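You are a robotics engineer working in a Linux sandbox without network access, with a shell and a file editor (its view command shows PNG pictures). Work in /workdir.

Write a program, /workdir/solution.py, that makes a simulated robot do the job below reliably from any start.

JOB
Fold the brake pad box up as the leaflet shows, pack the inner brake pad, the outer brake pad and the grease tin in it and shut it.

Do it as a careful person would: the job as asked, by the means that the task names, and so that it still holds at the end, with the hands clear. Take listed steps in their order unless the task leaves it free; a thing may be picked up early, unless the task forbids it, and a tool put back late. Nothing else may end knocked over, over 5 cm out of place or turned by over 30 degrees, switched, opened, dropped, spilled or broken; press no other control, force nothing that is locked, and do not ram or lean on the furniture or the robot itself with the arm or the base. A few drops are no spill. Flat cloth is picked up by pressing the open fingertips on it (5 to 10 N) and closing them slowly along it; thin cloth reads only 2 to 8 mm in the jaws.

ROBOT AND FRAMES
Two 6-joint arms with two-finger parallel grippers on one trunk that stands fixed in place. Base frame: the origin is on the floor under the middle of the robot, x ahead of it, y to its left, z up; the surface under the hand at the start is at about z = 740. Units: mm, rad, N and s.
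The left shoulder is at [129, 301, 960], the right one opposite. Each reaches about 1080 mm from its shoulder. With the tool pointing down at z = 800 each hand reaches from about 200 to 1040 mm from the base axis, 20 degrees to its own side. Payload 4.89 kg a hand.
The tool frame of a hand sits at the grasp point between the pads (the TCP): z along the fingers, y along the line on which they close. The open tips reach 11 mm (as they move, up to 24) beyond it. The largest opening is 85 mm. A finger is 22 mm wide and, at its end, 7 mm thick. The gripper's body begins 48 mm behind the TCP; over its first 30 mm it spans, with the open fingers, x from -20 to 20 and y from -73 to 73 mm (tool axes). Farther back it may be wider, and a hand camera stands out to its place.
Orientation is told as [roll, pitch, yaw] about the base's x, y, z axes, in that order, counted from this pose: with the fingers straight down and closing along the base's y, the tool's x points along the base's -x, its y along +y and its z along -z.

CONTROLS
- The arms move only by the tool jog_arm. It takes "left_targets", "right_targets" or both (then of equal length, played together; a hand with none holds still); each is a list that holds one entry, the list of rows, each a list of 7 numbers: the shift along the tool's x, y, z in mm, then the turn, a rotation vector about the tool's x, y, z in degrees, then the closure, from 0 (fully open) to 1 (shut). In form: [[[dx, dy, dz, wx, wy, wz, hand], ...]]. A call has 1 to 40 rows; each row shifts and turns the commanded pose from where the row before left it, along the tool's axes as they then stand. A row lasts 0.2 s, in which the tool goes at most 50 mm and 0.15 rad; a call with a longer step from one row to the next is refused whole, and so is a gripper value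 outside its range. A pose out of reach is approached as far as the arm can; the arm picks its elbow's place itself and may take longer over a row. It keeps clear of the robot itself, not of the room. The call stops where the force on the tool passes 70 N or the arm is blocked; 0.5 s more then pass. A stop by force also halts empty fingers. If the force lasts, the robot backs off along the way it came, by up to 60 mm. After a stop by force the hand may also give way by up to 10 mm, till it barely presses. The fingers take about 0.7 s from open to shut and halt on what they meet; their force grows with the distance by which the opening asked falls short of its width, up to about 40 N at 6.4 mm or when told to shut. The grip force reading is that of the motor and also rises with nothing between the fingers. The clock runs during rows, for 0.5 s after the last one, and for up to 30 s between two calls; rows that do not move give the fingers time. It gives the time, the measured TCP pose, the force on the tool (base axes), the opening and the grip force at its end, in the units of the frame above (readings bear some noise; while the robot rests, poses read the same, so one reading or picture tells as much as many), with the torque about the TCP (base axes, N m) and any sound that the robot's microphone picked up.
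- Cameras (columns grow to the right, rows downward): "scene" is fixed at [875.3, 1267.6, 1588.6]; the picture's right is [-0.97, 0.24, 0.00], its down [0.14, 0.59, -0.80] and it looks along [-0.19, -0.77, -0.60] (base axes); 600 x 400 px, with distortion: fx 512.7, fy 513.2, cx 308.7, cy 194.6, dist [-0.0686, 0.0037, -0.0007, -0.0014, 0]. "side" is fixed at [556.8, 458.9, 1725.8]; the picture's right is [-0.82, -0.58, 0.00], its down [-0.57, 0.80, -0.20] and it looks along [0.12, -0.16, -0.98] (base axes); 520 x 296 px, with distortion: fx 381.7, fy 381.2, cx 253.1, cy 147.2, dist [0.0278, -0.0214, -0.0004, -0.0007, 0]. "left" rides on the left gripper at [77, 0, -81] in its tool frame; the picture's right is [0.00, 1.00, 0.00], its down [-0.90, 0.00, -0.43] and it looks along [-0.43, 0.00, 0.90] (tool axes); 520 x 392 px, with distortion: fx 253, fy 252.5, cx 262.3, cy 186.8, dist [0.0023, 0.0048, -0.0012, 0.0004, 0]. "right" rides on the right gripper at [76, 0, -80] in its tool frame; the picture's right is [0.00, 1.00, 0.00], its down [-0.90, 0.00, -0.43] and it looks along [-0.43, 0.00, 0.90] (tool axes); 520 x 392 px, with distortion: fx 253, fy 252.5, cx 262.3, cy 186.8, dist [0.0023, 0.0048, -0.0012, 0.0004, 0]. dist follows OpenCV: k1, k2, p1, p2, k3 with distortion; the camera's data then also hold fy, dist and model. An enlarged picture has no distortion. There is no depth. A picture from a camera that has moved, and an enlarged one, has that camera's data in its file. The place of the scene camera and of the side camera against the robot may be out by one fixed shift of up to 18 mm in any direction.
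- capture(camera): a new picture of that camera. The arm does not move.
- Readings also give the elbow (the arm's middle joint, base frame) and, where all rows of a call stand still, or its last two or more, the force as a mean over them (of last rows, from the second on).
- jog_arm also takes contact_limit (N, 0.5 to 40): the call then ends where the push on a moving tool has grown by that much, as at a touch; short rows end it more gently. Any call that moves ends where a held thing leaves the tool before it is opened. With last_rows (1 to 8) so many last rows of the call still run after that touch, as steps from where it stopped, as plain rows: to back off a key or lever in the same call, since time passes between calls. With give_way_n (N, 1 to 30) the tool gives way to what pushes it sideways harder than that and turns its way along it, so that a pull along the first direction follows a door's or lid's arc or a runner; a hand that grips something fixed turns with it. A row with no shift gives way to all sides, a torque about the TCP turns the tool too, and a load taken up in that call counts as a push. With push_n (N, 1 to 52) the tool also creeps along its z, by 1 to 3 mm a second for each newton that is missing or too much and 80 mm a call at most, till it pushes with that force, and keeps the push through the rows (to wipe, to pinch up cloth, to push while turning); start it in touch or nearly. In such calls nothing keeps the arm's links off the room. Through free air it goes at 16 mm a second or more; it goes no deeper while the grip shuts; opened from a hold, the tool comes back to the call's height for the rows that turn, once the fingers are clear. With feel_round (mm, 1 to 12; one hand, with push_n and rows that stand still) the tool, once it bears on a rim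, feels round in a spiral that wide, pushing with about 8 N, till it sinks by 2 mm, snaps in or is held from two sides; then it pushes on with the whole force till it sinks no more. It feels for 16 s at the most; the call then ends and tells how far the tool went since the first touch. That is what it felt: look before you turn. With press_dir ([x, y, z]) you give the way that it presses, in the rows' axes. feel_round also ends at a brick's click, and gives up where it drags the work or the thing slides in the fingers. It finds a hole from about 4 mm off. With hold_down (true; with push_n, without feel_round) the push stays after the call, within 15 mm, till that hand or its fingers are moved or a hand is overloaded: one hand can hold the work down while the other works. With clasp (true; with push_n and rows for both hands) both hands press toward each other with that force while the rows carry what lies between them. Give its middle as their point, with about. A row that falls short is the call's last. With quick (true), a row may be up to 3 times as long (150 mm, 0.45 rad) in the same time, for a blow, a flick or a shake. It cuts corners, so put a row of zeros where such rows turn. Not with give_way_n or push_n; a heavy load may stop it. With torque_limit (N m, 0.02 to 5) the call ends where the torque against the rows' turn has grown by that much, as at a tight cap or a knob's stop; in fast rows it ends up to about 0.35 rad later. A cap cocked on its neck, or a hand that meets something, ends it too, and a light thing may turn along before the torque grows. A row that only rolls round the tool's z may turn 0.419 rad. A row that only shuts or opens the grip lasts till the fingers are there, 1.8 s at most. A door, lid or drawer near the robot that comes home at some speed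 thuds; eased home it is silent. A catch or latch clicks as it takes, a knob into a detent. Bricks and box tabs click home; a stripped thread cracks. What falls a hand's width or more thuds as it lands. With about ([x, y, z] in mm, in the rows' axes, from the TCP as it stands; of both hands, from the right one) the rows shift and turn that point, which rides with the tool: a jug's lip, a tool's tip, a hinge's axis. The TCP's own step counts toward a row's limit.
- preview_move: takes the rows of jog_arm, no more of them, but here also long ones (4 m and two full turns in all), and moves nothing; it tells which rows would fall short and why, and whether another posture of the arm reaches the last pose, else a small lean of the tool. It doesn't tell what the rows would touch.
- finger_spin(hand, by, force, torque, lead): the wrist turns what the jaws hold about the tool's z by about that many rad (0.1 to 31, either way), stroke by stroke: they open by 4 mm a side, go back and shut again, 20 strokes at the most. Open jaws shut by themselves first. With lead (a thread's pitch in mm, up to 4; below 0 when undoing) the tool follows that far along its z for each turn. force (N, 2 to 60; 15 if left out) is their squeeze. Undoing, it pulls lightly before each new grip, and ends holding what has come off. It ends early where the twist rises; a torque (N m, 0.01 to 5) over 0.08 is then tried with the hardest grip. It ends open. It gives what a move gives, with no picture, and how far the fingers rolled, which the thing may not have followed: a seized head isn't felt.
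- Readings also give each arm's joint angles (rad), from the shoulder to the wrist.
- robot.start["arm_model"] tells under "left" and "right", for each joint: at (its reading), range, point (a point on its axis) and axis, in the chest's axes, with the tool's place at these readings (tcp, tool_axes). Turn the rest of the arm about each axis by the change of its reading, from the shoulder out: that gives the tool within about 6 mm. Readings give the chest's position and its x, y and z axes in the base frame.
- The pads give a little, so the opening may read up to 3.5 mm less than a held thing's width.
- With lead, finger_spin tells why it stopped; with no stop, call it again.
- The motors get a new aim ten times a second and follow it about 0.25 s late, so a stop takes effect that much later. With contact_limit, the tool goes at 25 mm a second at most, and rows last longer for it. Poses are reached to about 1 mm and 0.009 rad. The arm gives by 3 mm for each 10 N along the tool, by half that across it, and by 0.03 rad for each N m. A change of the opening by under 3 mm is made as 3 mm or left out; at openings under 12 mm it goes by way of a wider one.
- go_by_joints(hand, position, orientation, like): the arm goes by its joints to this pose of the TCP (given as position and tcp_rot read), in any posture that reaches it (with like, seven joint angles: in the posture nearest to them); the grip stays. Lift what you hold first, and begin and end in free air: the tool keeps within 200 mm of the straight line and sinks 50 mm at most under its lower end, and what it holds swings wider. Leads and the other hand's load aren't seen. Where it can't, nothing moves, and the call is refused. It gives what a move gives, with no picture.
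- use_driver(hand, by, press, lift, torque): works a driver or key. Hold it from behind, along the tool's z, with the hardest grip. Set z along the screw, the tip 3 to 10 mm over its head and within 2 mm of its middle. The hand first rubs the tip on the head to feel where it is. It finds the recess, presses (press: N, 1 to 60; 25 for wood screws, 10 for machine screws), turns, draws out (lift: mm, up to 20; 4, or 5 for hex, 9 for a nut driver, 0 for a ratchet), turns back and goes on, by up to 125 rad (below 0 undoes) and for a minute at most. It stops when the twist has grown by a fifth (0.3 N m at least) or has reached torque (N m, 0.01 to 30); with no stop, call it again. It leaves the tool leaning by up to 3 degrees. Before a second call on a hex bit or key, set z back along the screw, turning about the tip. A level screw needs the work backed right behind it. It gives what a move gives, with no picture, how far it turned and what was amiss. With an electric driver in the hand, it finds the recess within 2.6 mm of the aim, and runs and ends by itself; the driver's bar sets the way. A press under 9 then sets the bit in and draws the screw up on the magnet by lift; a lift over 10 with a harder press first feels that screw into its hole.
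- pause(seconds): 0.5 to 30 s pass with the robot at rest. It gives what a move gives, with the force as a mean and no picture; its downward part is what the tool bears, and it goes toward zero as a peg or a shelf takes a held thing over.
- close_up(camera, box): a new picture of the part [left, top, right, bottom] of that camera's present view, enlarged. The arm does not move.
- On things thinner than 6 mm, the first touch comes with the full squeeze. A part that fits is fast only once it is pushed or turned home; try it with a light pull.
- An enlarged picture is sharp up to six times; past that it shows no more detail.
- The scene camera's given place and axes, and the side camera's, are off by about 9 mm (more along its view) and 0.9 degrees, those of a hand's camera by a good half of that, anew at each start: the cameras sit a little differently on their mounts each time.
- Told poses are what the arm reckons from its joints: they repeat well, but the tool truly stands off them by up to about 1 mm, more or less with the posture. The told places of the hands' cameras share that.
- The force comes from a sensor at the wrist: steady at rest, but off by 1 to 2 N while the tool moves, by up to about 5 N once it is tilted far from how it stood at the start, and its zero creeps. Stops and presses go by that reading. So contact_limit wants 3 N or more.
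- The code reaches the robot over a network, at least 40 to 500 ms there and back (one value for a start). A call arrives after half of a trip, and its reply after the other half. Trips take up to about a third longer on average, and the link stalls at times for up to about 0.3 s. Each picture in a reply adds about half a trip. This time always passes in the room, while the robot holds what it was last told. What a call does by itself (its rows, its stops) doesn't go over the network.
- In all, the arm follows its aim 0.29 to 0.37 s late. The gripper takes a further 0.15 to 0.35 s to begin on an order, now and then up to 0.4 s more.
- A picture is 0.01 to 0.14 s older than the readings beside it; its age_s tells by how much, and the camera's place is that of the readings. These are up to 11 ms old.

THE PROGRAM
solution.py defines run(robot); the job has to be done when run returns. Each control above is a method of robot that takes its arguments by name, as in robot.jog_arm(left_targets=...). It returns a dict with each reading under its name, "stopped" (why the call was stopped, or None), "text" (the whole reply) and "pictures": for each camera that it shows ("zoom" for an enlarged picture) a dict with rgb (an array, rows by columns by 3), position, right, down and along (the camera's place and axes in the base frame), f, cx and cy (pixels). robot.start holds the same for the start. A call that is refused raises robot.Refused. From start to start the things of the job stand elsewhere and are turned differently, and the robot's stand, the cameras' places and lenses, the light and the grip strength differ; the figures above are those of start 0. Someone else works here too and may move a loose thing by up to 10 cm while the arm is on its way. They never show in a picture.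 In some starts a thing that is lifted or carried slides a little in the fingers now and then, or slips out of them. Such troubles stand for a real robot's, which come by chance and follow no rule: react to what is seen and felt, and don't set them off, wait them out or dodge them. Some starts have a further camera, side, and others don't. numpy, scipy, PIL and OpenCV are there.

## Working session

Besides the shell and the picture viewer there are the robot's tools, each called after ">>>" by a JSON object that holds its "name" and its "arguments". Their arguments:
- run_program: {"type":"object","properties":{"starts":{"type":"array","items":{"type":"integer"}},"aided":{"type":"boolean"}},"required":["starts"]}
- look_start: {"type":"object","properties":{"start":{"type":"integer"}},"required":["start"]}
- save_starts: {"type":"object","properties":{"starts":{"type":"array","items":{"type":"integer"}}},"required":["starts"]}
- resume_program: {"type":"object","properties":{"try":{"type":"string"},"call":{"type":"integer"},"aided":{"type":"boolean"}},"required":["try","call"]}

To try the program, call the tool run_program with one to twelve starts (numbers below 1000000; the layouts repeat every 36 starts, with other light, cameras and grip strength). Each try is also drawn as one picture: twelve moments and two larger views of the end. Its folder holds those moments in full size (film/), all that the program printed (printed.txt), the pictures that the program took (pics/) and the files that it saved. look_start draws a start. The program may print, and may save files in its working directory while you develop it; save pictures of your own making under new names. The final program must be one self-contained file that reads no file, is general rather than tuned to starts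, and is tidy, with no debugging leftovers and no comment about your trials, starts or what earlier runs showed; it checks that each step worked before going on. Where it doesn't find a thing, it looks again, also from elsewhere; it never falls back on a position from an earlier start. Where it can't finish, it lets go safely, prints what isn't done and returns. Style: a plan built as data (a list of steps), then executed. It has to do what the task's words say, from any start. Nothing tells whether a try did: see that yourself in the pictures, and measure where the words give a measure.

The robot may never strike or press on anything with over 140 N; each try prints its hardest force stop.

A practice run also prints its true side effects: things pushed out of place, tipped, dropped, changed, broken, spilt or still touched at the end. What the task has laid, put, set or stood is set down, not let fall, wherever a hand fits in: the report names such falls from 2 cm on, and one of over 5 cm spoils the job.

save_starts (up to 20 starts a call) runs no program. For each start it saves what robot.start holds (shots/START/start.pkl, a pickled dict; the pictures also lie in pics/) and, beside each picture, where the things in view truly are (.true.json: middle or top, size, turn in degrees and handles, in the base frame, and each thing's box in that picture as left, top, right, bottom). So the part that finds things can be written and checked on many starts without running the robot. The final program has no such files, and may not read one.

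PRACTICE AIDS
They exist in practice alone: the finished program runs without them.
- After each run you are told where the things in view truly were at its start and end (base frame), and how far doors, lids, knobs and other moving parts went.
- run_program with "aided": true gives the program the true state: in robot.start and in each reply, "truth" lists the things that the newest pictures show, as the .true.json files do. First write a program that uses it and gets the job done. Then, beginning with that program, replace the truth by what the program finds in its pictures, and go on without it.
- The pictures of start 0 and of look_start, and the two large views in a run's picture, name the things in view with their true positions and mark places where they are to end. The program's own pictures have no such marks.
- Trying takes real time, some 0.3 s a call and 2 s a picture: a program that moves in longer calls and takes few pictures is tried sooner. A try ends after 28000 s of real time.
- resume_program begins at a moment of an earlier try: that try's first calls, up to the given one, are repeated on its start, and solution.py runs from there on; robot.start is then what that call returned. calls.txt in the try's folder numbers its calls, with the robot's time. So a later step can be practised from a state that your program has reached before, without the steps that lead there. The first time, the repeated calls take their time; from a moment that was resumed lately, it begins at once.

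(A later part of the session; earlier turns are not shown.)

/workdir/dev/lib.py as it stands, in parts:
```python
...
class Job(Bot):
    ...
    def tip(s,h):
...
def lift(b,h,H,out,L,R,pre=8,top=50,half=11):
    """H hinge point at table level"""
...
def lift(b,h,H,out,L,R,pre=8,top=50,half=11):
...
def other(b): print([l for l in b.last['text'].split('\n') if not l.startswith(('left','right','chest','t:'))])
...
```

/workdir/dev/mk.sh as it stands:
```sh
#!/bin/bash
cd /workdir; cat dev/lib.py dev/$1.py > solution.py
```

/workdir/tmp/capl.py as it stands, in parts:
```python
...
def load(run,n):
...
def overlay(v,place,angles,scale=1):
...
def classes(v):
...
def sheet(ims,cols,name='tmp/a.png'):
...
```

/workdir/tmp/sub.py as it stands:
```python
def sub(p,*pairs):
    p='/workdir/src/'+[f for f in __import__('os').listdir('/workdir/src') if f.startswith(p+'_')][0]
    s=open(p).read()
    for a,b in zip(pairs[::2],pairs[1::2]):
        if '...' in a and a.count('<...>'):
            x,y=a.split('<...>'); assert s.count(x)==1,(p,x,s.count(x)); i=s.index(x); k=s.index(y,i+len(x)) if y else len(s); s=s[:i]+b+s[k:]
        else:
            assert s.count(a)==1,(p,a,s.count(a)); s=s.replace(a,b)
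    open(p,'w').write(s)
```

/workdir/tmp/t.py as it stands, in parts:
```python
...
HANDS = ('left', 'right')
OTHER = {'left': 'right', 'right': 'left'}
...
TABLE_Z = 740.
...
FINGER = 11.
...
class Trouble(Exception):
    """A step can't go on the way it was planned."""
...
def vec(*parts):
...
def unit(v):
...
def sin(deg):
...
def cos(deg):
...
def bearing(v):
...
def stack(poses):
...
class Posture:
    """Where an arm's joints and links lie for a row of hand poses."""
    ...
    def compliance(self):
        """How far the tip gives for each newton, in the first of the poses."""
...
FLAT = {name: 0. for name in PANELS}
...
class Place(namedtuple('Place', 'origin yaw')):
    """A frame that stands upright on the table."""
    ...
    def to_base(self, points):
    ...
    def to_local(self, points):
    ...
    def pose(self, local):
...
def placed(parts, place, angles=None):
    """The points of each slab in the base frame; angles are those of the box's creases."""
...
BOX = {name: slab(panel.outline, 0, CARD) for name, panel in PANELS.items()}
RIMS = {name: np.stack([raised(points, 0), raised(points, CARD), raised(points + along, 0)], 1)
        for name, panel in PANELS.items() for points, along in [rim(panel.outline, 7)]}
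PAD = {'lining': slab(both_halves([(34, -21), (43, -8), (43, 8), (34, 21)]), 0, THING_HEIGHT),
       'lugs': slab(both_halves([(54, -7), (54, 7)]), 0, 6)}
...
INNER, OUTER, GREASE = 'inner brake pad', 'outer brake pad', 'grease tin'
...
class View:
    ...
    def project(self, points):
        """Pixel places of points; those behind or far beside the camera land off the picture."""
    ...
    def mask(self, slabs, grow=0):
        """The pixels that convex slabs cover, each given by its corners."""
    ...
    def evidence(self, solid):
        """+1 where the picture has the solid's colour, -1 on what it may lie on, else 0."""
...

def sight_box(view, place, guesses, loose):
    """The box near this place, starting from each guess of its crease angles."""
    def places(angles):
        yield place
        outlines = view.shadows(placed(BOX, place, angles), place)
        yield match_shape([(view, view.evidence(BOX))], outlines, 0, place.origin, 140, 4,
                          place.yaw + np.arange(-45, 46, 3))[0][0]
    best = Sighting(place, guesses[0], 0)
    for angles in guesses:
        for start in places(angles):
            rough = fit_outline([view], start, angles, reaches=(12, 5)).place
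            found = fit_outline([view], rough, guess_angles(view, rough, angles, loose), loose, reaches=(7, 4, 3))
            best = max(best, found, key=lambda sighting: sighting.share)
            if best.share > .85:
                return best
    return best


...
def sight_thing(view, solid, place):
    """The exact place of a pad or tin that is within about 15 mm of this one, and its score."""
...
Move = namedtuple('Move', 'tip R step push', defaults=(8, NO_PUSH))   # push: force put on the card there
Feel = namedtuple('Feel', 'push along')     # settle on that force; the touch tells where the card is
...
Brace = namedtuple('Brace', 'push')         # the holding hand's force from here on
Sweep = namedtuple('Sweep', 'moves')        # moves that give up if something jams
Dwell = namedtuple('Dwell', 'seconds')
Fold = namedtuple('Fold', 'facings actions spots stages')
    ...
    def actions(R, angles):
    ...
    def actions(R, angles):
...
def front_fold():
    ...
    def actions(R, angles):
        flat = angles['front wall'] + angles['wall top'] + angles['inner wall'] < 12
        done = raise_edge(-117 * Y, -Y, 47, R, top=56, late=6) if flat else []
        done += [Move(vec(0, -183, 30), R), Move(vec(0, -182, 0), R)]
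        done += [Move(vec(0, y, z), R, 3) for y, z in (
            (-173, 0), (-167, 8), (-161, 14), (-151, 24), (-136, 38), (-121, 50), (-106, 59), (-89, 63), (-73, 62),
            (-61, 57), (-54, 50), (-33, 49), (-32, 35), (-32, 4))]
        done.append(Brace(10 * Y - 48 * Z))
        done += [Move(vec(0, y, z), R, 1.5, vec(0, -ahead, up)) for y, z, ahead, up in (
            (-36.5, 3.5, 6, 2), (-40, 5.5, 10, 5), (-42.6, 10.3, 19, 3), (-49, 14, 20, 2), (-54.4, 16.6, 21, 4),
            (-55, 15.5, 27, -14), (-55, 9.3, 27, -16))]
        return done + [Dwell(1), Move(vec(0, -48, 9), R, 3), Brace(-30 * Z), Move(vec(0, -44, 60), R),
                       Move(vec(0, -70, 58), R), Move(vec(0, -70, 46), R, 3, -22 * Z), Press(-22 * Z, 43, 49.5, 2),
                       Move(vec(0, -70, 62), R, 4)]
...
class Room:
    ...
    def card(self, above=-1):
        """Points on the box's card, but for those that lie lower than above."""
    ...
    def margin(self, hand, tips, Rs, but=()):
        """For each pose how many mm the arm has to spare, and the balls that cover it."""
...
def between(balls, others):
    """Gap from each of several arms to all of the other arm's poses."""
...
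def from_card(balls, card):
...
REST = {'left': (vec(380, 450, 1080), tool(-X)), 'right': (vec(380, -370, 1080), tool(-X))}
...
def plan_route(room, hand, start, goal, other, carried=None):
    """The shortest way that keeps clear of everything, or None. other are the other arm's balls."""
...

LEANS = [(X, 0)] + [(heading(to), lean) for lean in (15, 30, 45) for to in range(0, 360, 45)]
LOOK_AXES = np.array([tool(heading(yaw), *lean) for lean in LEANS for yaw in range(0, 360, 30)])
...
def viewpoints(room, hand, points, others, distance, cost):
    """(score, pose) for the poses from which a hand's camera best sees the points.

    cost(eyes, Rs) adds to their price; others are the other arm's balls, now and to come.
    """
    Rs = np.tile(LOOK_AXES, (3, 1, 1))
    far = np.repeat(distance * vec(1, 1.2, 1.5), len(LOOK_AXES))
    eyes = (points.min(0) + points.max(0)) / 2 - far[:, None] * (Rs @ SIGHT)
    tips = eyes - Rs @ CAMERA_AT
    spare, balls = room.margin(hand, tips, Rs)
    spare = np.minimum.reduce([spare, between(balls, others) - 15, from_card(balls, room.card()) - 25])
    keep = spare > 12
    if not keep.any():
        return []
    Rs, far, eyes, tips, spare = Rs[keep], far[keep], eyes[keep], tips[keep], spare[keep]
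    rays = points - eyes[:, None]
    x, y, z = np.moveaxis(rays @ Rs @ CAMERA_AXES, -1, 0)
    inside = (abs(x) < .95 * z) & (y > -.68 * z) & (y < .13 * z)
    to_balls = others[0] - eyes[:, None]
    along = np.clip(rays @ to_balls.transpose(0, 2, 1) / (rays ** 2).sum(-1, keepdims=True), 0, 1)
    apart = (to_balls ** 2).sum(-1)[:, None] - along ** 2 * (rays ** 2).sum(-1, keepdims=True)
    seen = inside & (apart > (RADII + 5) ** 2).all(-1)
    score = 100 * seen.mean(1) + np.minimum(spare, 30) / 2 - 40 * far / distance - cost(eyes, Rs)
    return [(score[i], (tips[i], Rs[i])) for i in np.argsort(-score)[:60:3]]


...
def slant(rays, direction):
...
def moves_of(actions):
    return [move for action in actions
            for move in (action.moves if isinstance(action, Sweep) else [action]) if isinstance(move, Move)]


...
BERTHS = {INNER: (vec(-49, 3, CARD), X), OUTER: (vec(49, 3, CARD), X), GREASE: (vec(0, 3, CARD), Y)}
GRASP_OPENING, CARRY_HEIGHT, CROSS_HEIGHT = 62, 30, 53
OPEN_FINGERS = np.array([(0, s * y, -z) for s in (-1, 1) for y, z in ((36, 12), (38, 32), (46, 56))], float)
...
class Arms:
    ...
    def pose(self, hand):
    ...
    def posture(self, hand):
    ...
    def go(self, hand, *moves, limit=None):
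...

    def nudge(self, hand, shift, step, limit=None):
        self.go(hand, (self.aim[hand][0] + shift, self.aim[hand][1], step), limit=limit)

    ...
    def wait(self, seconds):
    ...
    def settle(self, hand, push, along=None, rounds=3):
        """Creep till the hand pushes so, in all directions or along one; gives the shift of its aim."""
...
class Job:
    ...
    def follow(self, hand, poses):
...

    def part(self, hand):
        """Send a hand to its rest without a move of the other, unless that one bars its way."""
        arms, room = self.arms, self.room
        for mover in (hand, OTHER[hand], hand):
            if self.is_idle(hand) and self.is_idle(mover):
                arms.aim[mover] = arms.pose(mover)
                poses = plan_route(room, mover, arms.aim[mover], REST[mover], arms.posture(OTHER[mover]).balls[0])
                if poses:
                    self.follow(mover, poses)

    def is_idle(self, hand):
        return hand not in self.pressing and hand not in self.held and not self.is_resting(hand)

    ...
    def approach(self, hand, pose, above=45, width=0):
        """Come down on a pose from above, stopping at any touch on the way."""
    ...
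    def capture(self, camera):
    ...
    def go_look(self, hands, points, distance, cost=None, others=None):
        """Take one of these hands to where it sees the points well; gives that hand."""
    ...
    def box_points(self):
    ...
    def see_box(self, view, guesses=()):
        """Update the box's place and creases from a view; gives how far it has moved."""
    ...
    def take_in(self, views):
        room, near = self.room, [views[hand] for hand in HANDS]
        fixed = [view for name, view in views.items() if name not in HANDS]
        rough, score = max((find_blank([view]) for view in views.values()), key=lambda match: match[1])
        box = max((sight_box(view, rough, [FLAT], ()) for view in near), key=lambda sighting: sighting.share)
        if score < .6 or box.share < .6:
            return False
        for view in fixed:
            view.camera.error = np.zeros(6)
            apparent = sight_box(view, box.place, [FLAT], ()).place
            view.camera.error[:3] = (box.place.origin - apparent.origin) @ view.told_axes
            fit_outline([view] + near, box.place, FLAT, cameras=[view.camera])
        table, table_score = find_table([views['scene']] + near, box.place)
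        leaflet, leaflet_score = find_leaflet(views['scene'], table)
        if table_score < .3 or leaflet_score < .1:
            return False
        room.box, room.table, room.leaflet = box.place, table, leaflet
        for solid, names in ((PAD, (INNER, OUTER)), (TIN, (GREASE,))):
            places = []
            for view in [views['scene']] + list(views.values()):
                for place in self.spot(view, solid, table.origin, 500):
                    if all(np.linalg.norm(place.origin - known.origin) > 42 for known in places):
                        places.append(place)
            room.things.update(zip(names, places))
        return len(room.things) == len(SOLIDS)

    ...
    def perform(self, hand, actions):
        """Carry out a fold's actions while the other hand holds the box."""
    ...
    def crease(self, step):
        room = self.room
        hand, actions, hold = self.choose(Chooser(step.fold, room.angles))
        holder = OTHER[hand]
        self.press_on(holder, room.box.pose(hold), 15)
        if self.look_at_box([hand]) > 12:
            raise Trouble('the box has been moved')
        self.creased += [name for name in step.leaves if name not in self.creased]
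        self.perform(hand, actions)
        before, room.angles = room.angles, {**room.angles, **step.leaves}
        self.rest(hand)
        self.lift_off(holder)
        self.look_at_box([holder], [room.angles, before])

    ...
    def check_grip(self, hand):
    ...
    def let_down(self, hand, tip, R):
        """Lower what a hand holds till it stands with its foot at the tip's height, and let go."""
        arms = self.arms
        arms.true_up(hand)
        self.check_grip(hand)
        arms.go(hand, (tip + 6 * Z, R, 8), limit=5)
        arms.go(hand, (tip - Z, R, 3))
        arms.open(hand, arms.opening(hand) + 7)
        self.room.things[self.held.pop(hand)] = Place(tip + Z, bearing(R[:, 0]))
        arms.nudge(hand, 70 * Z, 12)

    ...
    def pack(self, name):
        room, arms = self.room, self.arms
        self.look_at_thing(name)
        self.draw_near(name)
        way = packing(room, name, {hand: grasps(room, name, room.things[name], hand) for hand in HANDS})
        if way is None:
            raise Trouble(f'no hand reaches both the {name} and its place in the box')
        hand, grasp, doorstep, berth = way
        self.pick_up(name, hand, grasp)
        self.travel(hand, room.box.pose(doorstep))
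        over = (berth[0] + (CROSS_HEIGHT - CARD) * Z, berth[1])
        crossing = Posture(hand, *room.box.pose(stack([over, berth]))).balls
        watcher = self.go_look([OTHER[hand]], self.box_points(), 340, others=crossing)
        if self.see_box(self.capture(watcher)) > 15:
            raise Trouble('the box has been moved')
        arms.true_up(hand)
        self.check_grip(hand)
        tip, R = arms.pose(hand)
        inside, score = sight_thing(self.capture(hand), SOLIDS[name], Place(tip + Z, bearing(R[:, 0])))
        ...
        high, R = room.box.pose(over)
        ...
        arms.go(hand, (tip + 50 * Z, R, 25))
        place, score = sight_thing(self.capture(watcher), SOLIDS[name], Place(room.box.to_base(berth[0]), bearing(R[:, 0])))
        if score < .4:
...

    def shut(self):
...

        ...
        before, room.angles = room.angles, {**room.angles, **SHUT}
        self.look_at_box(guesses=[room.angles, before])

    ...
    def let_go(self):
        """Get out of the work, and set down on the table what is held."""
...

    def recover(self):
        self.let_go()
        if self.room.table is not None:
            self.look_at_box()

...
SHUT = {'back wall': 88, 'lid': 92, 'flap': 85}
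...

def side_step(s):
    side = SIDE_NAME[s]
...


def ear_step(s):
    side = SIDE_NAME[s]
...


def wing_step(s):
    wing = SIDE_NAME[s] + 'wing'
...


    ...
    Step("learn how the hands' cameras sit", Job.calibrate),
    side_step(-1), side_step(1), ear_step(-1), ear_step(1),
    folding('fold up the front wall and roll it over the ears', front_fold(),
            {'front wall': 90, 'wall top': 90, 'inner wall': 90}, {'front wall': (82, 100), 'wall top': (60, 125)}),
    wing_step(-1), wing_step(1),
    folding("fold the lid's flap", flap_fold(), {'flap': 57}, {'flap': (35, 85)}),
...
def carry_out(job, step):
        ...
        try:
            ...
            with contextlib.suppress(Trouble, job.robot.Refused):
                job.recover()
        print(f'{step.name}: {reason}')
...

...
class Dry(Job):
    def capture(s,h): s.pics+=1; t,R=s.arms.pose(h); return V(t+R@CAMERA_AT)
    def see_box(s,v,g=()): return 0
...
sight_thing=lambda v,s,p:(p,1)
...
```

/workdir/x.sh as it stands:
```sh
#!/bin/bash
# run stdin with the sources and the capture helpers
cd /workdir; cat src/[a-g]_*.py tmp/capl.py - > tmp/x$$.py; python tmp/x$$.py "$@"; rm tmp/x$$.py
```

>>> {"name": "resume_program", "arguments": {"try": "053_start4", "call": 317, "aided": true}}

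```text
start 4: the program ran to its end; ended at 1737 s after 777 calls; force stops 0; side effects: none; picture: runs/055_start4/film.png
truly, at the start (base frame, mm): brake pad box middle [597.0, 137.0, 741.0], turned -7.0 degrees; inner brake pad middle [951.0, 353.0, 749.0], turned 51.0 degrees; brake pad box inside top [597.0, 138.0, 743.0], turned -7.0 degrees; outer brake pad middle [870.0, 158.0, 749.0], turned 98.0 degrees; grease tin middle [806.0, 88.0, 749.0], turned 138.0 degrees; brake pad box inner wall middle [578.0, -7.0, 741.0], turned to 0.0 degrees (shut 90.0, open 0.0); brake pad box wall top middle [581.0, 17.0, 741.0], turned to -0.0 degrees (shut 90.0, open 0.0); brake pad box front wall middle [585.0, 42.0, 741.0], turned to -0.0 degrees (shut 90.0, open 0.0); brake pad box right front ear middle [696.0, 25.0, 741.0], turned to -0.0 degrees (shut 90.0, open 0.0); brake pad box left lid wing middle [519.0, 338.0, 741.0], turned to 0.0 degrees (shut 90.0, open 0.0); brake pad box left front ear middle [472.0, 54.0, 741.0], turned to -0.0 degrees (shut 90.0, open 0.0); brake pad box lid flap middle [632.0, 407.0, 741.0], turned to 0.0 degrees (shut 90.0, open 0.0); brake pad box lid middle [621.0, 321.0, 741.0], turned to 0.0 degrees (shut 90.0, open 0.0); brake pad box right side middle [709.0, 122.0, 741.0], turned to 0.0 degrees (shut 90.0, open 0.0); brake pad box left back ear middle [497.0, 246.0, 741.0], turned to 0.0 degrees (shut 90.0, open 0.0); brake pad box back wall middle [609.0, 232.0, 741.0], turned to -0.0 degrees (shut 90.0, open 0.0)
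truly, at the end (base frame, mm): brake pad box middle [565.0, 37.0, 742.0], turned -9.0 degrees; inner brake pad middle [951.0, 353.0, 749.0], turned 51.0 degrees; brake pad box inside top [565.0, 38.0, 743.0], turned -9.0 degrees; outer brake pad middle [870.0, 158.0, 749.0], turned 98.0 degrees; grease tin middle [806.0, 88.0, 749.0], turned 138.0 degrees; brake pad box lid middle [593.0, 221.0, 741.0], turned to 0.1 degrees (shut 90.0, open 0.0); brake pad box lid flap middle [606.0, 306.0, 742.0], turned to 0.6 degrees (shut 90.0, open 0.0); brake pad box back wall middle [579.0, 131.0, 742.0], turned to -0.1 degrees (shut 90.0, open 0.0); brake pad box right lid wing middle [679.0, 211.0, 758.0], turned to 88.6 degrees (shut 90.0, open 0.0); brake pad box left lid wing middle [507.0, 237.0, 758.0], turned to 90.2 degrees (shut 90.0, open 0.0); brake pad box right back ear middle [642.0, 98.0, 763.0], turned to 86.0 degrees (shut 90.0, open 0.0); brake pad box left back ear middle [509.0, 117.0, 762.0], turned to 89.6 degrees (shut 90.0, open 0.0); brake pad box right side middle [655.0, 23.0, 763.0], turned to 90.7 degrees (shut 90.0, open 0.0); brake pad box left side middle [475.0, 50.0, 763.0], turned to 91.3 degrees (shut 90.0, open 0.0); brake pad box wall top middle [554.0, -33.0, 785.0], turned to 88.8 degrees (shut 90.0, open 0.0); brake pad box inner wall middle [554.0, -30.0, 764.0], turned to 90.2 degrees (shut 90.0, open 0.0)
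truly, parts that move: brake pad box inner wall turns from 90 (shut) to 0 (open) degrees: 0 at the start, 0 to 90.2 on the way, 90.2 at the end; brake pad box wall top turns from 90 (shut) to 0 (open) degrees: -0 at the start, -0 to 89.3 on the way, 88.8 at the end; brake pad box front wall turns from 90 (shut) to 0 (open) degrees: -0 at the start, -0 to 89.3 on the way, 89.3 at the end; brake pad box right front ear turns from 90 (shut) to 0 (open) degrees: -0 at the start, -0 to -0 on the way, -0 at the end; brake pad box left lid wing turns from 90 (shut) to 0 (open) degrees: 0 at the start, 0 to 90.2 on the way, 90.2 at the end; brake pad box left front ear turns from 90 (shut) to 0 (open) degrees: -0 at the start, -0 to -0 on the way, -0 at the end; brake pad box lid flap turns from 90 (shut) to 0 (open) degrees: 0 at the start, 0 to 13.8 on the way, 0.6 at the end; brake pad box lid turns from 90 (shut) to 0 (open) degrees: 0 at the start, 0 to 0.2 on the way, 0.1 at the end
17 1.2 0 -0.0/7 0.2/6 0.2/7 0.1/6 0.6/6 0.1/6 0.3/7 [  0.9 301.3  -0.5]
17 4 0 0.2/7 0.0/7 0.3/7 0.7/6 0.3/7 0.0/7 0.2/6 [  0.3 301.4  -0.5]
17 8 0 0.6/7 -0.1/7 0.2/7 0.4/6 0.4/7 0.1/7 0.4/8 [  0.8 301.1  -0.5]
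9 1.2 0 -0.0/6 -1.3/6 0.2/6 X1 -0.5/6 0.3/6 X1 [  0.8 301.6  -0.6]
9 4 0 0.1/6 -1.5/7 X1 X1 X0 X0 X1 [  0.4 301.6  -0.6]
25 1.2 0 0.5/7 0.0/7 -0.1/7 0.2/8 0.2/8 0.3/6 0.4/8 [  0.3 300.4  -0.4]
25 4 0 -0.1/8 0.3/7 0.2/8 0.3/7 0.5/6 0.1/8 0.2/8 [  0.7 299.8  -0.4]
17 0.5 0 0.3/7 0.2/7 0.4/7 0.1/7 0.1/7 0.4/7 0.0/6 [  0.3 299.9  -0.3]
17 2 -1.5 0.5/7 0.3/7 0.3/7 0.5/7 0.2/7 0.7/7 0.0/6 [ -0.5 299.9  -0.3]
17 2 1.5 0.2/7 0.4/7 -0.0/7 -0.1/7 -0.1/6 0.0/7 0.0/7 [  0.1 299.8  -0.5]
```

```bash
cd /workdir; grep 'tip' runs/054*/log.txt | sed 's/  */ /g; s/\[ /[/g' | tail -22; grep -v tip runs/054*/log.txt | cut -c1-100
```

```text
[380 963] left 3 tip [-2.5 311.7 49. ] aim [-1.6 312. 48.7] push [-0.4 0.1 -0.1] other [-0.1 4.8 -44.2] w 0
[381 964] left 2 tip [0.2 306.2 56.9] aim [-0. 306.5 57. ] push [-0.3 0.2 0. ] other [-0.3 4.5 -43.7] w 0
[382 966] left 3 tip [-0.5 306.8 56.5] aim [-0. 306.5 57. ] push [-0.2 -0. 0. ] other [-0.2 4.8 -43.9] w 0
[383 968] left 6 tip [-0.1 306.6 12.2] aim [-0. 306.5 12. ] push [-0.6 0.8 -0.3] other [-0.2 4.3 -43.8] w 0
[384 970] left 4 tip [-1.4 306.7 -0.7] aim [-0.7 306.3 -1.8] push [-1.1 0.3 -3.4] other [-0.3 4.6 -43.7] w 0
[385 972] left 7 tip [-0.9 301.1 -0.6] aim [-1.5 293.3 -3. ] push [-1.6 -20.1 -5.1] other [0.2 5.1 -44.1] w 0
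[386 973] left 1 tip [-1. 301.2 -0.7] aim [-1.5 294.6 -3. ] push [-1.4 -17.5 -5.4] other [-0.2 5.2 -43.9] w 0
[387 976] left 9 tip [-1.2 300.4 6.4] aim [-1.7 294.7 5.8] push [-3.4 -13.9 1.1] other [0.2 5.5 -44.3] w 0
[389 978] left 2 tip [-2.1 310.6 6.1] aim [-1.7 310.7 5.8] push [-0.9 0.8 -0.6] other [-0. 5.1 -44.4] w 0
[390 979] left 3 tip [-2.2 311. 51.2] aim [-1.7 310.7 50.8] push [-0.7 0.4 0. ] other [-0.3 4.6 -43.7] w 0
[391 980] left 2 tip [0.4 305.9 56.9] aim [-0. 306.5 57. ] push [-0.4 -0.1 -0.4] other [-0.4 4.3 -43.3] w 0
[392 982] left 3 tip [-0.4 306.6 56.9] aim [-0. 306.5 57. ] push [-0.7 0.4 -0.1] other [-0.1 4.6 -44. ] w 0
[393 984] left 6 tip [-0.2 306.9 12.3] aim [-0. 306.5 12. ] push [0. 0. -0.8] other [-0. 4.5 -44.1] w 0
[394 986] left 4 tip [-0.8 306.8 -0.7] aim [-0.7 306.3 -1.8] push [-0.6 0.3 -2.5] other [-0.1 4.4 -43.9] w 0
[395 987] left 1 tip [-0.8 306.8 -0.7] aim [-0.7 306.3 -2.4] push [1.6 1.8 -4.9] other [-0.5 4.3 -43.7] w 0
[396 989] left 7 tip [-0.9 301.3 -0.5] aim [-1.5 293.3 -3.7] push [-1.8 -20.9 -7.4] other [-0.2 5. -43.7] w 0
[397 990] left 1 tip [-0.9 301.3 -0.6] aim [-1.5 294.9 -3.7] push [-1.7 -15.9 -7.2] other [-0.2 4.8 -43.8] w 0
[398 993] left 13 tip [-1.7 294.7 9.8] aim [-1.7 294.8 9.5] push [-0.3 -0.4 0. ] other [-0.1 4.8 -44. ] w 0
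[400 995] left 2 tip [-1.2 310.8 9.8] aim [-1.7 310.8 9.5] push [-0. 0.3 -0.6] other [-0.3 4.5 -43.8] w 0
[401 996] left 3 tip [-2.2 310.7 54.7] aim [-1.7 310.8 54.5] push [0.3 -0.2 0.2] other [-0.7 4.7 -43.5] w 0
[402 998] left 4 tip [-2.8 310.7 85.6] aim [-2.2 310.7 85. ] push [-0.5 0. -0.1] other [-0.1 4.4 -43.7] w 0
[403 1001] right 14 tip [2.6 154.5 84.4] aim [3.5 155.3 85. ] push [0.1 -0.5 0.9] other [-0.5 -0.1 0. ] w 0
[325 878] see share 0.99 moved 1.3 box [563.6  38.3] 350.5 err [-0.4  0.2] -0.5 | fw=92/89? wt=62/89
[403 1001] END cpu 2
```

```bash
cd /workdir; ./x.sh <<'EOF'
ims=[]
for n in (91,135,159,240,435,447):
    d=load(53,n); v=d['view']; ims+=[overlay(v,d['tbox'],d['tang'])[:270],classes(v)[:270]]
sheet(ims[0:6:2]+ims[1:6:2]+ims[6::2]+ims[7::2],3)
EOF
```

```text
(no output)
```

View /workdir/tmp/a.png

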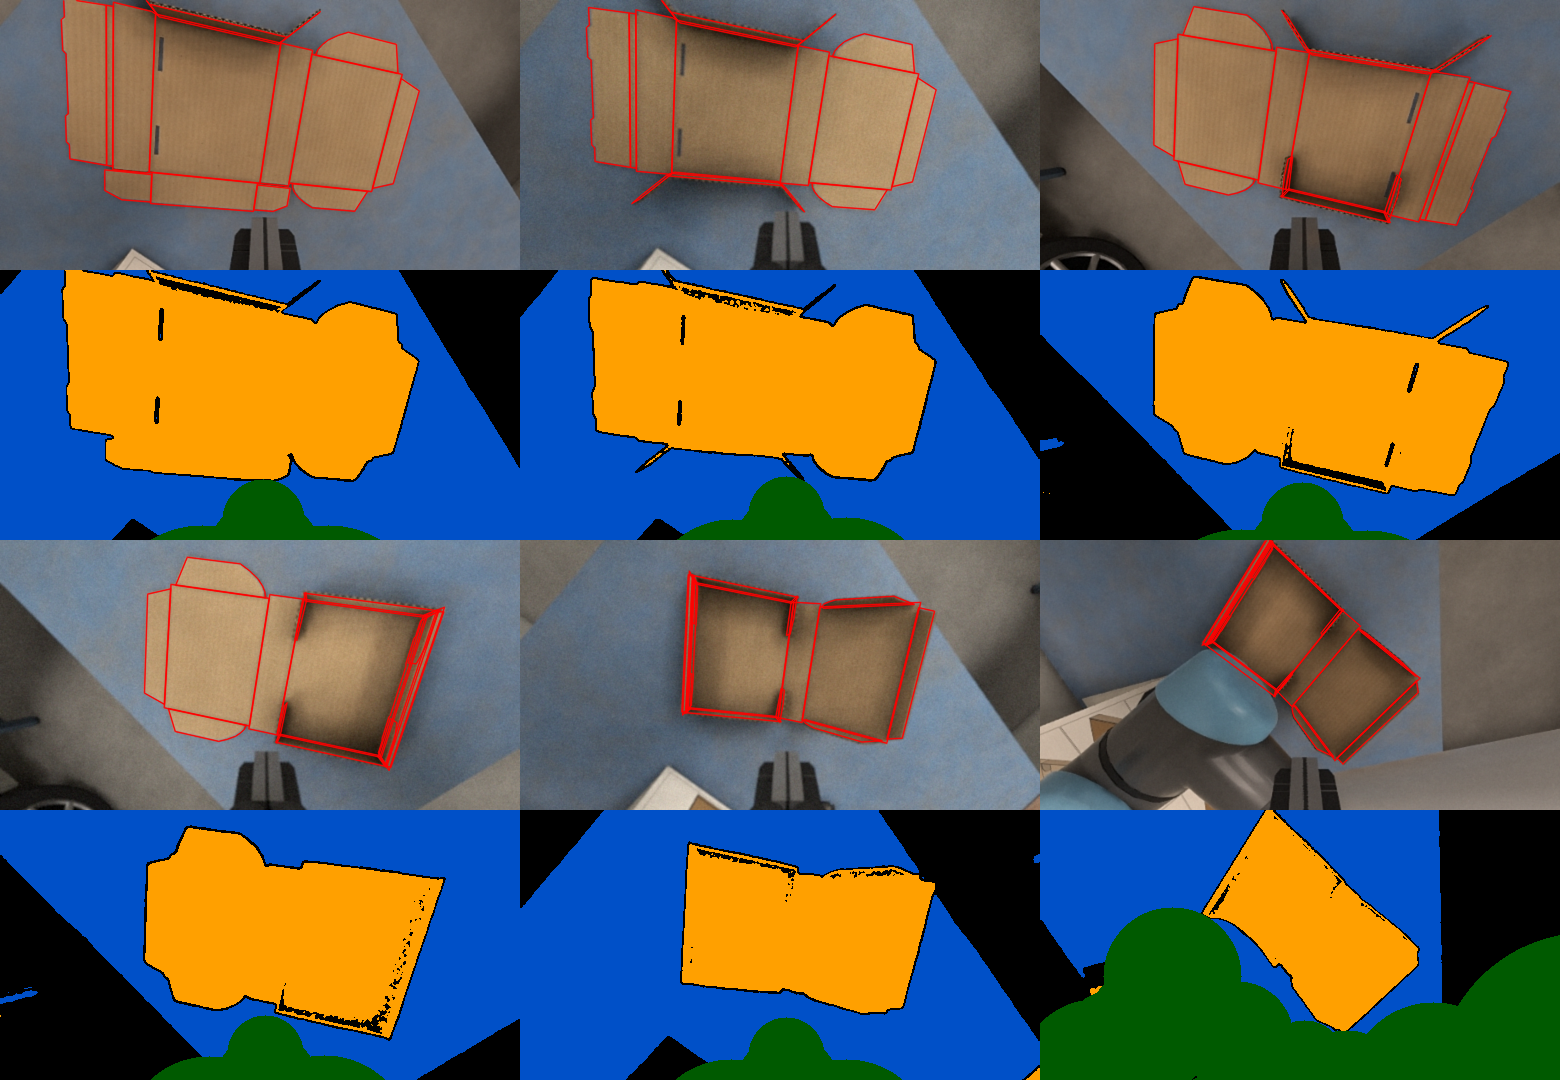

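```bash
cd /workdir; grep -n -B2 -A1 SOUND runs/053*/log.txt | sed 's/  */ /g' | cut -c1-200; ./x.sh <<'EOF'
ims=[]
for n in (437,449):
    d=load(53,n); v=d['view']; t=d['truth'][INNER]; im=overlay(v,None,None,1.5)
    for s in placed(PAD,Place(vec(*t['centre'])-9*Z,t['yaw'])): cv2.polylines(im,[np.round((v.project(s[len(s)//2:])+.5)*1.5*8).astype('i4')],True,(0,0,255),1,cv2.LINE_AA,3)
    e=v.evidence(PAD); c=np.zeros(e.shape+(3,),'u1'); c[e>0]=255; c[e<0]=(200,80,0); c[v.seen==0]=(0,90,0)
    ims+=[im,cv2.resize(c,None,fx=1.5,fy=1.5)]
sheet(ims,2)
EOF
```

```text
174-[226 615] right 118 tip [ 0.8 -33.1 4.2] aim [ -0. -33.2 3.3] push [ 0.2 -3. -1.9] other [ -1.1 -4.7 -45.3] w 0
175-[227 616] left 2 tip [ 4.2 29. 5.6] aim [ 0.4 32.7 -14. ] push [ 0.9 11.9 -48.9] other [-0.2 -3.2 -1.9] w 0
176:[228 625] SOUND heard: click, click
177-[228 625] right 38 tip [ 0.1 -56.1 9.7] aim [ -2.5 -67.4 -0.5] push [ -3.2 -30.1 -17.4] other [ -0.1 14.4 -48.8] w 0
```

View /workdir/tmp/a.png

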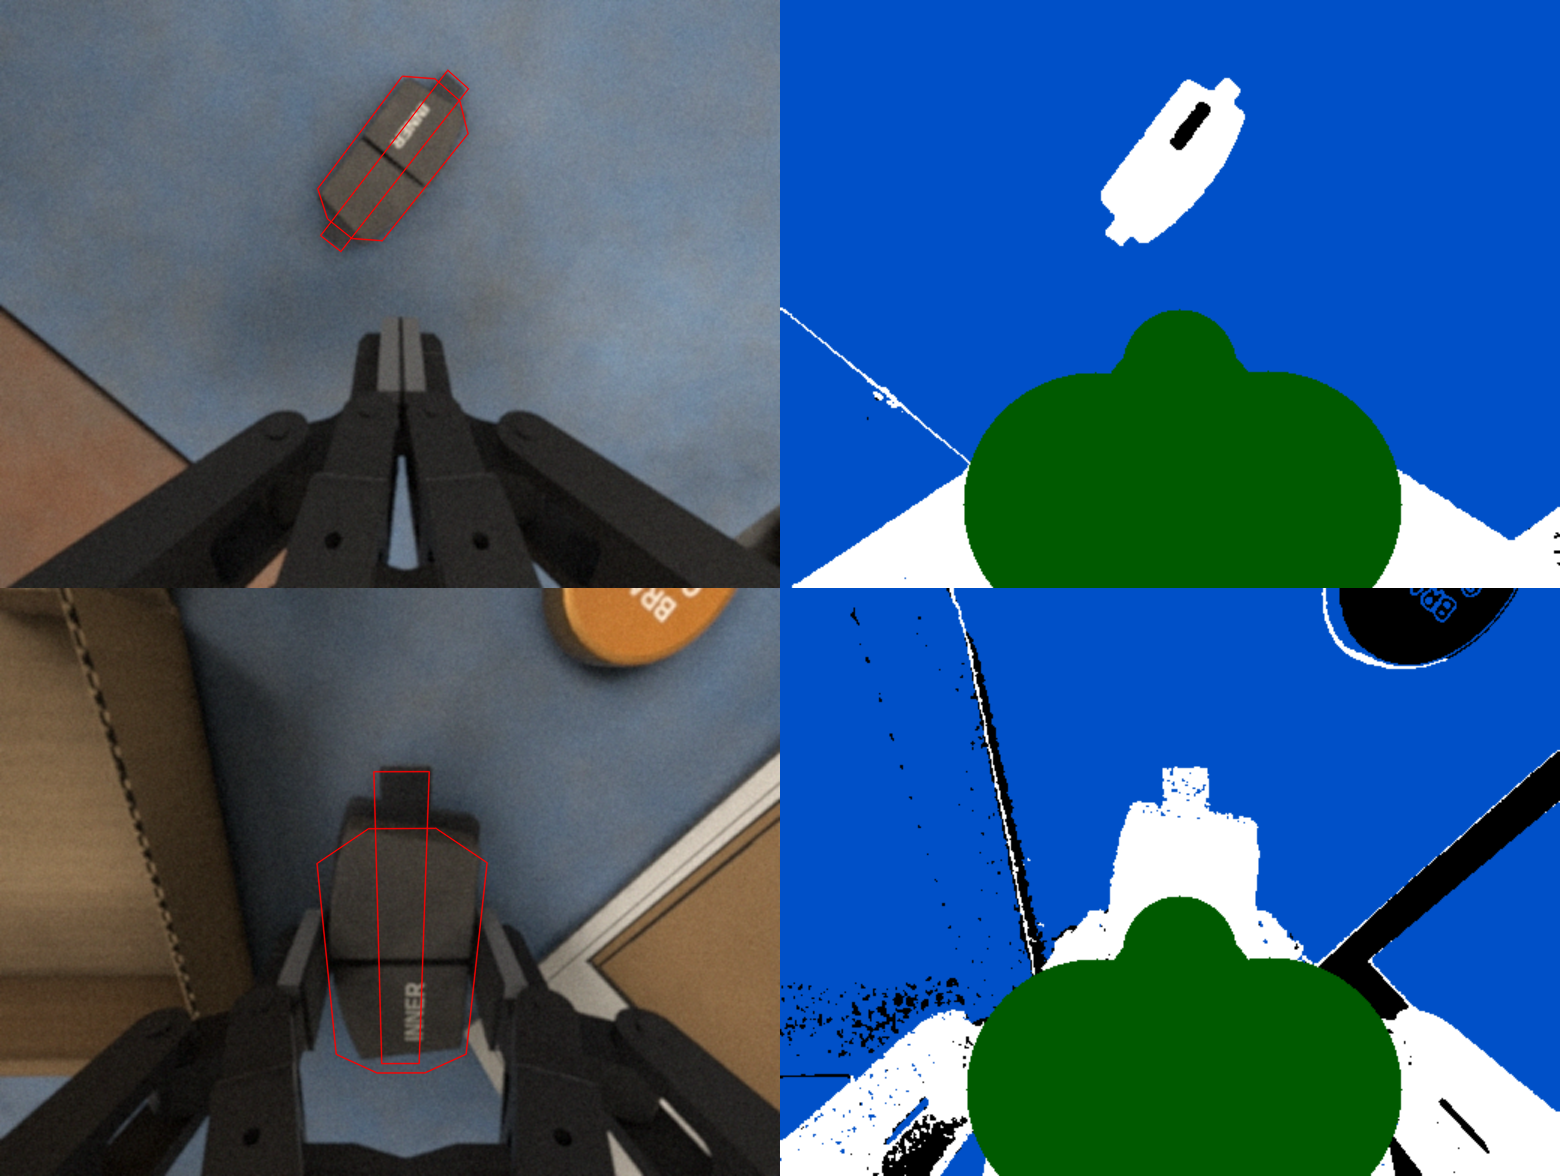

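```bash
cd /workdir/tmp; python - <<'EOF'
from sub import sub
sub('d',
"Sweep = namedtuple('Sweep', 'moves')        # moves that give up if something jams\n",
"Sweep = namedtuple('Sweep', 'moves')        # moves that give up if something jams\n"
"Lift = namedtuple('Lift', 'moves out hold')     # actions, repeated till the edge stays on the finger\n",
"def raise_edge(<...>def push_over",
'''def raise_edge(hinge, out, length, R, top=50, late=9, force=24, clear=6):
    """Lift a panel that lies flat by pressing a finger's side on its free edge and swinging up."""
    def beside(reach, z):
        return hinge + out * (reach + FINGER) + z * Z

    def swung(t):
        push = -np.interp(t, (force - 9, force + 11), (force, late)) * (cos(t) * out + 1.3 * sin(t) * Z) - 2 * Z
        return Move(beside(length * cos(t), length * sin(t)), R, 4, push)
    squeeze, start = -force * out - 4 * Z, Move(beside(length + clear, 12), R)
    first = [start, Move(beside(length + clear, 0), R, 4, -4 * Z), Feel(-4 * Z, Z),
             Move(beside(length + 1, 0), R, 4, -4 * Z), Move(beside(length, 0), R, 2, squeeze), Feel(squeeze, None)]
    return [start, Brace(5 * out - 45 * Z), Lift(first + [swung(t) for t in range(0, 21, 2)], out, late / 2)] + [
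        swung(t) for t in range(22, top + 1, 2)] + [Move(beside(length + 8, length * sin(top) - 4), R)]


''',
"top=56, late=6)","top=56, late=6, force=17)")
sub('e',"""    return [move for action in actions
            for move in (action.moves if isinstance(action, Sweep) else [action]) if isinstance(move, Move)]""",
"""    return [move for action in actions for move in getattr(action, 'moves', [action]) if isinstance(move, Move)]""",
"CARRY_HEIGHT, CROSS_HEIGHT = 62, 30, 53","CARRY_HEIGHT, CROSS_HEIGHT = 62, 30, 58",
"LEANS = [(X, 0)]",'''def side_step(room, hand, start, other):
    """A short straight way that takes a hand as far as can be from the other arm."""
    shifts = np.array([70 * unit(vec(*way)) for way in itertools.product((-1, 0, 1), repeat=3) if any(way)])
    tips = (start[0] + np.linspace(0, 1, 5)[:, None, None] * shifts).reshape(-1, 3)
    spare, balls = room.margin(hand, tips, np.tile(start[1], (len(tips), 1, 1)))
    spare = np.minimum(spare, 2 * from_card(balls, room.card())).reshape(5, -1)
    gap = between(balls, other[None]).reshape(5, -1)
    clear = (spare.min(0) >= np.minimum(spare[0], 5) - 1) & (gap.min(0) >= gap[0] - 1)
    return [(tip, start[1]) for tip in tips.reshape(5, -1, 3)[1:, np.argmax(gap[-1] - 1000 * ~clear)]] * int(clear.any())


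LEANS = [(X, 0)]''',
"between(balls, others) - 15, from_card","between(balls, others) - 25, from_card")
sub('f',"    def nudge(self",'''    def probe(self, hand, tip, R, limit):
        """Go slowly to a pose, or to the first touch on the way."""
        try:
            self.go(hand, (tip, R, 2.5), limit=limit)
        except Trouble:
            self.wait(.5)

    def nudge(self''')
sub('c',"def guess_angles(<...>def sight_box",
'''def guess_angles(view, place, expected, names):
    """Angles of these creases at which the box best covers what looks like card; unseen ones stay as expected."""
    evidence, angles, brush = view.evidence(BOX), dict(expected), np.ones((5, 5), np.uint8)
    table = cv2.erode((evidence < 0).astype(np.uint8), brush)
    doubt = (view.picture['f'] / np.linalg.norm(view.position - place.origin)) ** 2

    def score(name, angle):
        covered = view.mask(placed(BOX, place, {**angles, name: angle}))
        return (np.sum((evidence > 0) & (cv2.dilate(covered, brush) > 0)) - np.sum((table & covered) > 0)
                - doubt * (abs(angle - expected[name]) + 60 * (angle != expected[name])))
    for name in names:
        tried = range(-60 if 'ear' in name else 0, 121, 10)
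        angles[name] = max([expected[name], *tried], key=lambda angle: score(name, angle))
    return angles


''',
'''def sight_box(view, place, guesses, loose):
    """The box near this place, starting from each guess of its crease angles."""''',
'''def sight_box(view, place, guesses, loose=(), unsure=()):
    """The box near this place, starting from each guess of its crease angles.

    The loose creases may be a few degrees off these, the unsure ones anywhere.
    """''',
"guess_angles(view, rough, angles, loose), loose","guess_angles(view, rough, angles, unsure), loose")
sub('g',
"[FLAT], ()) for view","[FLAT]) for view","[FLAT], ()).place","[FLAT]).place",
"    def part(self<...>    def is_idle",
'''    def part(self, hand):
        """Send a hand to its rest; where the arms bar each other's way, they first edge apart."""
        arms, room = self.arms, self.room
        for mover in 3 * (hand, OTHER[hand]):
            if self.is_idle(hand) and self.is_idle(mover):
                arms.aim[mover], other = arms.pose(mover), arms.posture(OTHER[mover]).balls[0]
                poses = (plan_route(room, mover, arms.aim[mover], REST[mover], other)
                         or side_step(room, mover, arms.aim[mover], other))
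                if poses:
                    self.follow(mover, poses)

''',
"    def see_box(self<...>    def survey",
'''    def see_box(self, view, guesses=(), unsure=()):
        """Update the box's place and the unsure creases from a view; gives how far it has moved."""
        room = self.room
        found = sight_box(view, room.box, [room.angles, *guesses], self.creased, unsure)
        if found.share < .6:
            raise Trouble("the box isn't seen where it should be")
        moved = np.linalg.norm(found.place.to_base(RIMS['floor']) - room.box.to_base(RIMS['floor']), axis=-1).max()
        room.box = found.place
        room.angles.update({name: found.angles[name] for name in unsure})
        return moved

    def look_at_box(self, hands=HANDS, guesses=(), unsure=()):
        """Find the box with a hand's camera, from other sides and from farther off if need be."""
        eyes_before = []
        for distance in (340, 400, 480):
            def cost(eyes, Rs):
                return abs(slant(eyes - self.room.box.origin, Z) - 22 * bool(unsure)) / 2 + sum(
                    np.maximum(200 - np.linalg.norm(eyes - eye, axis=1), 0) / 5 for eye in eyes_before)
            view = self.capture(self.go_look(hands, self.box_points(), distance, cost))
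            try:
                return self.see_box(view, guesses, unsure)
            except Trouble:
                eyes_before.append(view.position)
        raise Trouble("the box isn't found")

''',
"    def perform(self<...>    def choose",
'''    def perform(self, hand, actions, shift=0):
        """Carry out a fold's actions while the other hand holds the box.

        shift is how far from its seen place the card was felt to be; it is given back.
        """
        arms, box = self.arms, self.room.box
        give = arms.posture(hand).compliance()

        def path(moves):
            return [(box.to_base(tip) + shift + give @ box.axes @ push, box.axes @ R, step) for tip, R, step, push in moves]
        for kind, group in itertools.groupby(actions, type):
            action, *more = group
            if kind is Move:
                arms.go(hand, *path([action] + more))
            elif kind is Sweep:
                arms.go(hand, *path(action.moves), limit=12)
            elif kind is Lift:
                shift = self.lift_edge(hand, action)
            elif kind is Dwell:
                arms.wait(action.seconds)
            elif kind is Brace:
                arms.settle(OTHER[hand], box.axes @ action.push)
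            elif kind is Feel:
                along = None if action.along is None else box.axes @ action.along
                shift = shift + arms.settle(hand, box.axes @ action.push, along)
                if np.linalg.norm(shift) > 10:
                    raise Trouble("the finger doesn't meet the card where it should")
            elif kind is Press:
                arms.settle(hand, box.axes @ action.push, Z)
                arms.wait(action.seconds)
                if not action.low < box.to_local(arms.pose(hand)[0])[2] < action.high:
                    raise Trouble("the fold doesn't go home")
        return shift

    def lift_edge(self, hand, lift):
        out = self.room.box.axes @ lift.out
        for _ in range(4):
            shift = self.perform(hand, lift.moves)
            if -self.arms.push(hand) @ out > lift.hold:
                return shift
            self.arms.nudge(hand, 22 * out, 8)
        raise Trouble('the edge keeps slipping off the finger')

''',
"""        self.perform(hand, actions)
        before""","""        self.approach(hand, room.box.pose(actions[0][:2]))
        self.pressing.add(hand)
        self.perform(hand, actions[1:])
        self.pressing.discard(hand)
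        before""",
"self.look_at_box([holder], [room.angles, before])","self.look_at_box([holder], [before], step.wanted)",
"self.look_at_box(guesses=[room.angles, before])","self.look_at_box(guesses=[before], unsure=SHUT)",
"""        arms.go(hand, (tip + 6 * Z, R, 8), limit=5)
        arms.go(hand, (tip - Z, R, 3))
""","""        arms.probe(hand, tip - 2 * Z, R, 5)
        if arms.pose(hand)[0][2] > tip[2] + 13:
            raise Trouble(f'the {self.held[hand]} meets something on its way down')
        self.check_grip(hand)
""",
"        over = (berth[0] +<...>        place, score = sight_thing(self.capture(watcher)",
'''        stops = [doorstep[0] * (1, 1, 0) + 80 * Z, berth[0] + 80 * Z, berth[0]]
        crossing = Posture(hand, *room.box.pose(stack([(tip, berth[1]) for tip in stops]))).balls
        watcher = self.go_look([OTHER[hand]], self.box_points(), 340, others=crossing)
        if self.see_box(self.capture(watcher)) > 15:
            raise Trouble('the box has been moved')
        self.check_grip(hand)
        (tip, _), (low, R) = arms.pose(hand), room.box.pose(berth)
        arms.go(hand, *[(over * (1, 1, 0) + (TABLE_Z + CROSS_HEIGHT) * Z, R, step) for over, step in ((tip, 12), (low, 25))])
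        self.let_down(hand, low - Z, R)
        arms.go(hand, (tip + 45 * Z, R, 25))
''',
"Place(room.box.to_base(berth[0]), bearing(R[:, 0])))","Place(low, bearing(R[:, 0])))",
"{'front wall': (82, 100), 'wall top': (60, 125)}","{'front wall': (82, 100)}",
"def side_step(s):","def side_up(s):","side_step(-1), side_step(1), ear_step(-1), ear_step(1)","side_up(-1), side_up(1), ears_in(-1), ears_in(1)",
"def ear_step(s)","def ears_in(s)","def wing_step(s)","def wing_in(s)","wing_step(-1), wing_step(1)","wing_in(-1), wing_in(1)",
"""    def recover(self):
        self.let_go()
        if self.room.table is not None:
            self.look_at_box()""","""    def recover(self, unsure):
        self.let_go()
        if self.room.table is not None:
            self.look_at_box(unsure=unsure)""",
"job.recover()","job.recover([name for name in step.leaves if name in job.creased])")
EOF
cd ..; ./mk.sh - 53 13
```

```text
runs/053_start4 call 435
```

>>> {"name": "resume_program", "arguments": {"try": "053_start4", "call": 435, "aided": true}}

```text
start 4: the program ran to its end; ended at 1600 s after 173 calls; force stops 0; side effects: none; picture: runs/056_start4/film.png
truly, at the start (base frame, mm): brake pad box middle [597.0, 137.0, 741.0], turned -7.0 degrees; inner brake pad middle [951.0, 353.0, 749.0], turned 51.0 degrees; brake pad box inside top [597.0, 138.0, 743.0], turned -7.0 degrees; outer brake pad middle [870.0, 158.0, 749.0], turned 98.0 degrees; grease tin middle [806.0, 88.0, 749.0], turned 138.0 degrees; brake pad box inner wall middle [578.0, -7.0, 741.0], turned to 0.0 degrees (shut 90.0, open 0.0); brake pad box wall top middle [581.0, 17.0, 741.0], turned to -0.0 degrees (shut 90.0, open 0.0); brake pad box front wall middle [585.0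, 42.0, 741.0], turned to -0.0 degrees (shut 90.0, open 0.0); brake pad box right front ear middle [696.0, 25.0, 741.0], turned to -0.0 degrees (shut 90.0, open 0.0); brake pad box left lid wing middle [519.0, 338.0, 741.0], turned to 0.0 degrees (shut 90.0, open 0.0); brake pad box left front ear middle [472.0, 54.0, 741.0], turned to -0.0 degrees (shut 90.0, open 0.0); brake pad box lid flap middle [632.0, 407.0, 741.0], turned to 0.0 degrees (shut 90.0, open 0.0); brake pad box lid middle [621.0, 321.0, 741.0], turned to 0.0 degrees (shut 90.0, open 0.0); brake pad box right side middle [709.0, 122.0, 741.0], turned to 0.0 degrees (shut 90.0, open 0.0); brake pad box left back ear middle [497.0, 246.0, 741.0], turned to 0.0 degrees (shut 90.0, open 0.0); brake pad box back wall middle [609.0, 232.0, 741.0], turned to -0.0 degrees (shut 90.0, open 0.0)
truly, at the end (base frame, mm): brake pad box middle [574.0, 37.0, 741.0], turned -10.0 degrees; inner brake pad middle [526.0, 46.0, 752.0], turned 81.0 degrees; brake pad box inside top [574.0, 38.0, 743.0], turned -10.0 degrees; outer brake pad middle [622.0, 31.0, 752.0], turned 81.0 degrees; grease tin middle [573.0, 39.0, 752.0], turned 128.0 degrees; brake pad box left lid wing middle [499.0, 116.0, 840.0], turned to 90.2 degrees (shut 90.0, open 0.0); brake pad box lid flap middle [584.0, 97.0, 925.0], turned to -5.4 degrees (shut 90.0, open 0.0)
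truly, parts that move: brake pad box inner wall turns from 90 (shut) to 0 (open) degrees: 0 at the start, 0 to 90 on the way, 90 at the end; brake pad box wall top turns from 90 (shut) to 0 (open) degrees: -0 at the start, -0 to 89.3 on the way, 89.1 at the end; brake pad box front wall turns from 90 (shut) to 0 (open) degrees: -0 at the start, -0 to 89.3 on the way, 89.3 at the end; brake pad box right front ear turns from 90 (shut) to 0 (open) degrees: -0 at the start, -0 to -0 on the way, -0 at the end; brake pad box left lid wing turns from 90 (shut) to 0 (open) degrees: 0 at the start, 0 to 90.2 on the way, 90.2 at the end; brake pad box left front ear turns from 90 (shut) to 0 (open) degrees: -0 at the start, -0 to -0 on the way, -0 at the end; brake pad box lid flap turns from 90 (shut) to 0 (open) degrees: 0 at the start, -8.6 to 90.3 on the way, -5.4 at the end; brake pad box lid turns from 90 (shut) to 0 (open) degrees: 0 at the start, -0.1 to 88.7 on the way, 53.2 at the end
shut the lid and tuck in its flap: the back wall stands at 45 degrees, the lid stands at 40 degrees
shut the lid and tuck in its flap: the back wall stands at 48 degrees, the lid stands at 56 degrees
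shut the lid and tuck in its flap: the back wall stands at 48 degrees, the lid stands at 57 degrees
shut the lid and tuck in its flap: the back wall stands at 47 degrees, the lid stands at 58 degrees
shut the lid and tuck in its flap: the back wall stands at 47 degrees, the lid stands at 59 degrees
Not done: shut the lid and tuck in its flap
```

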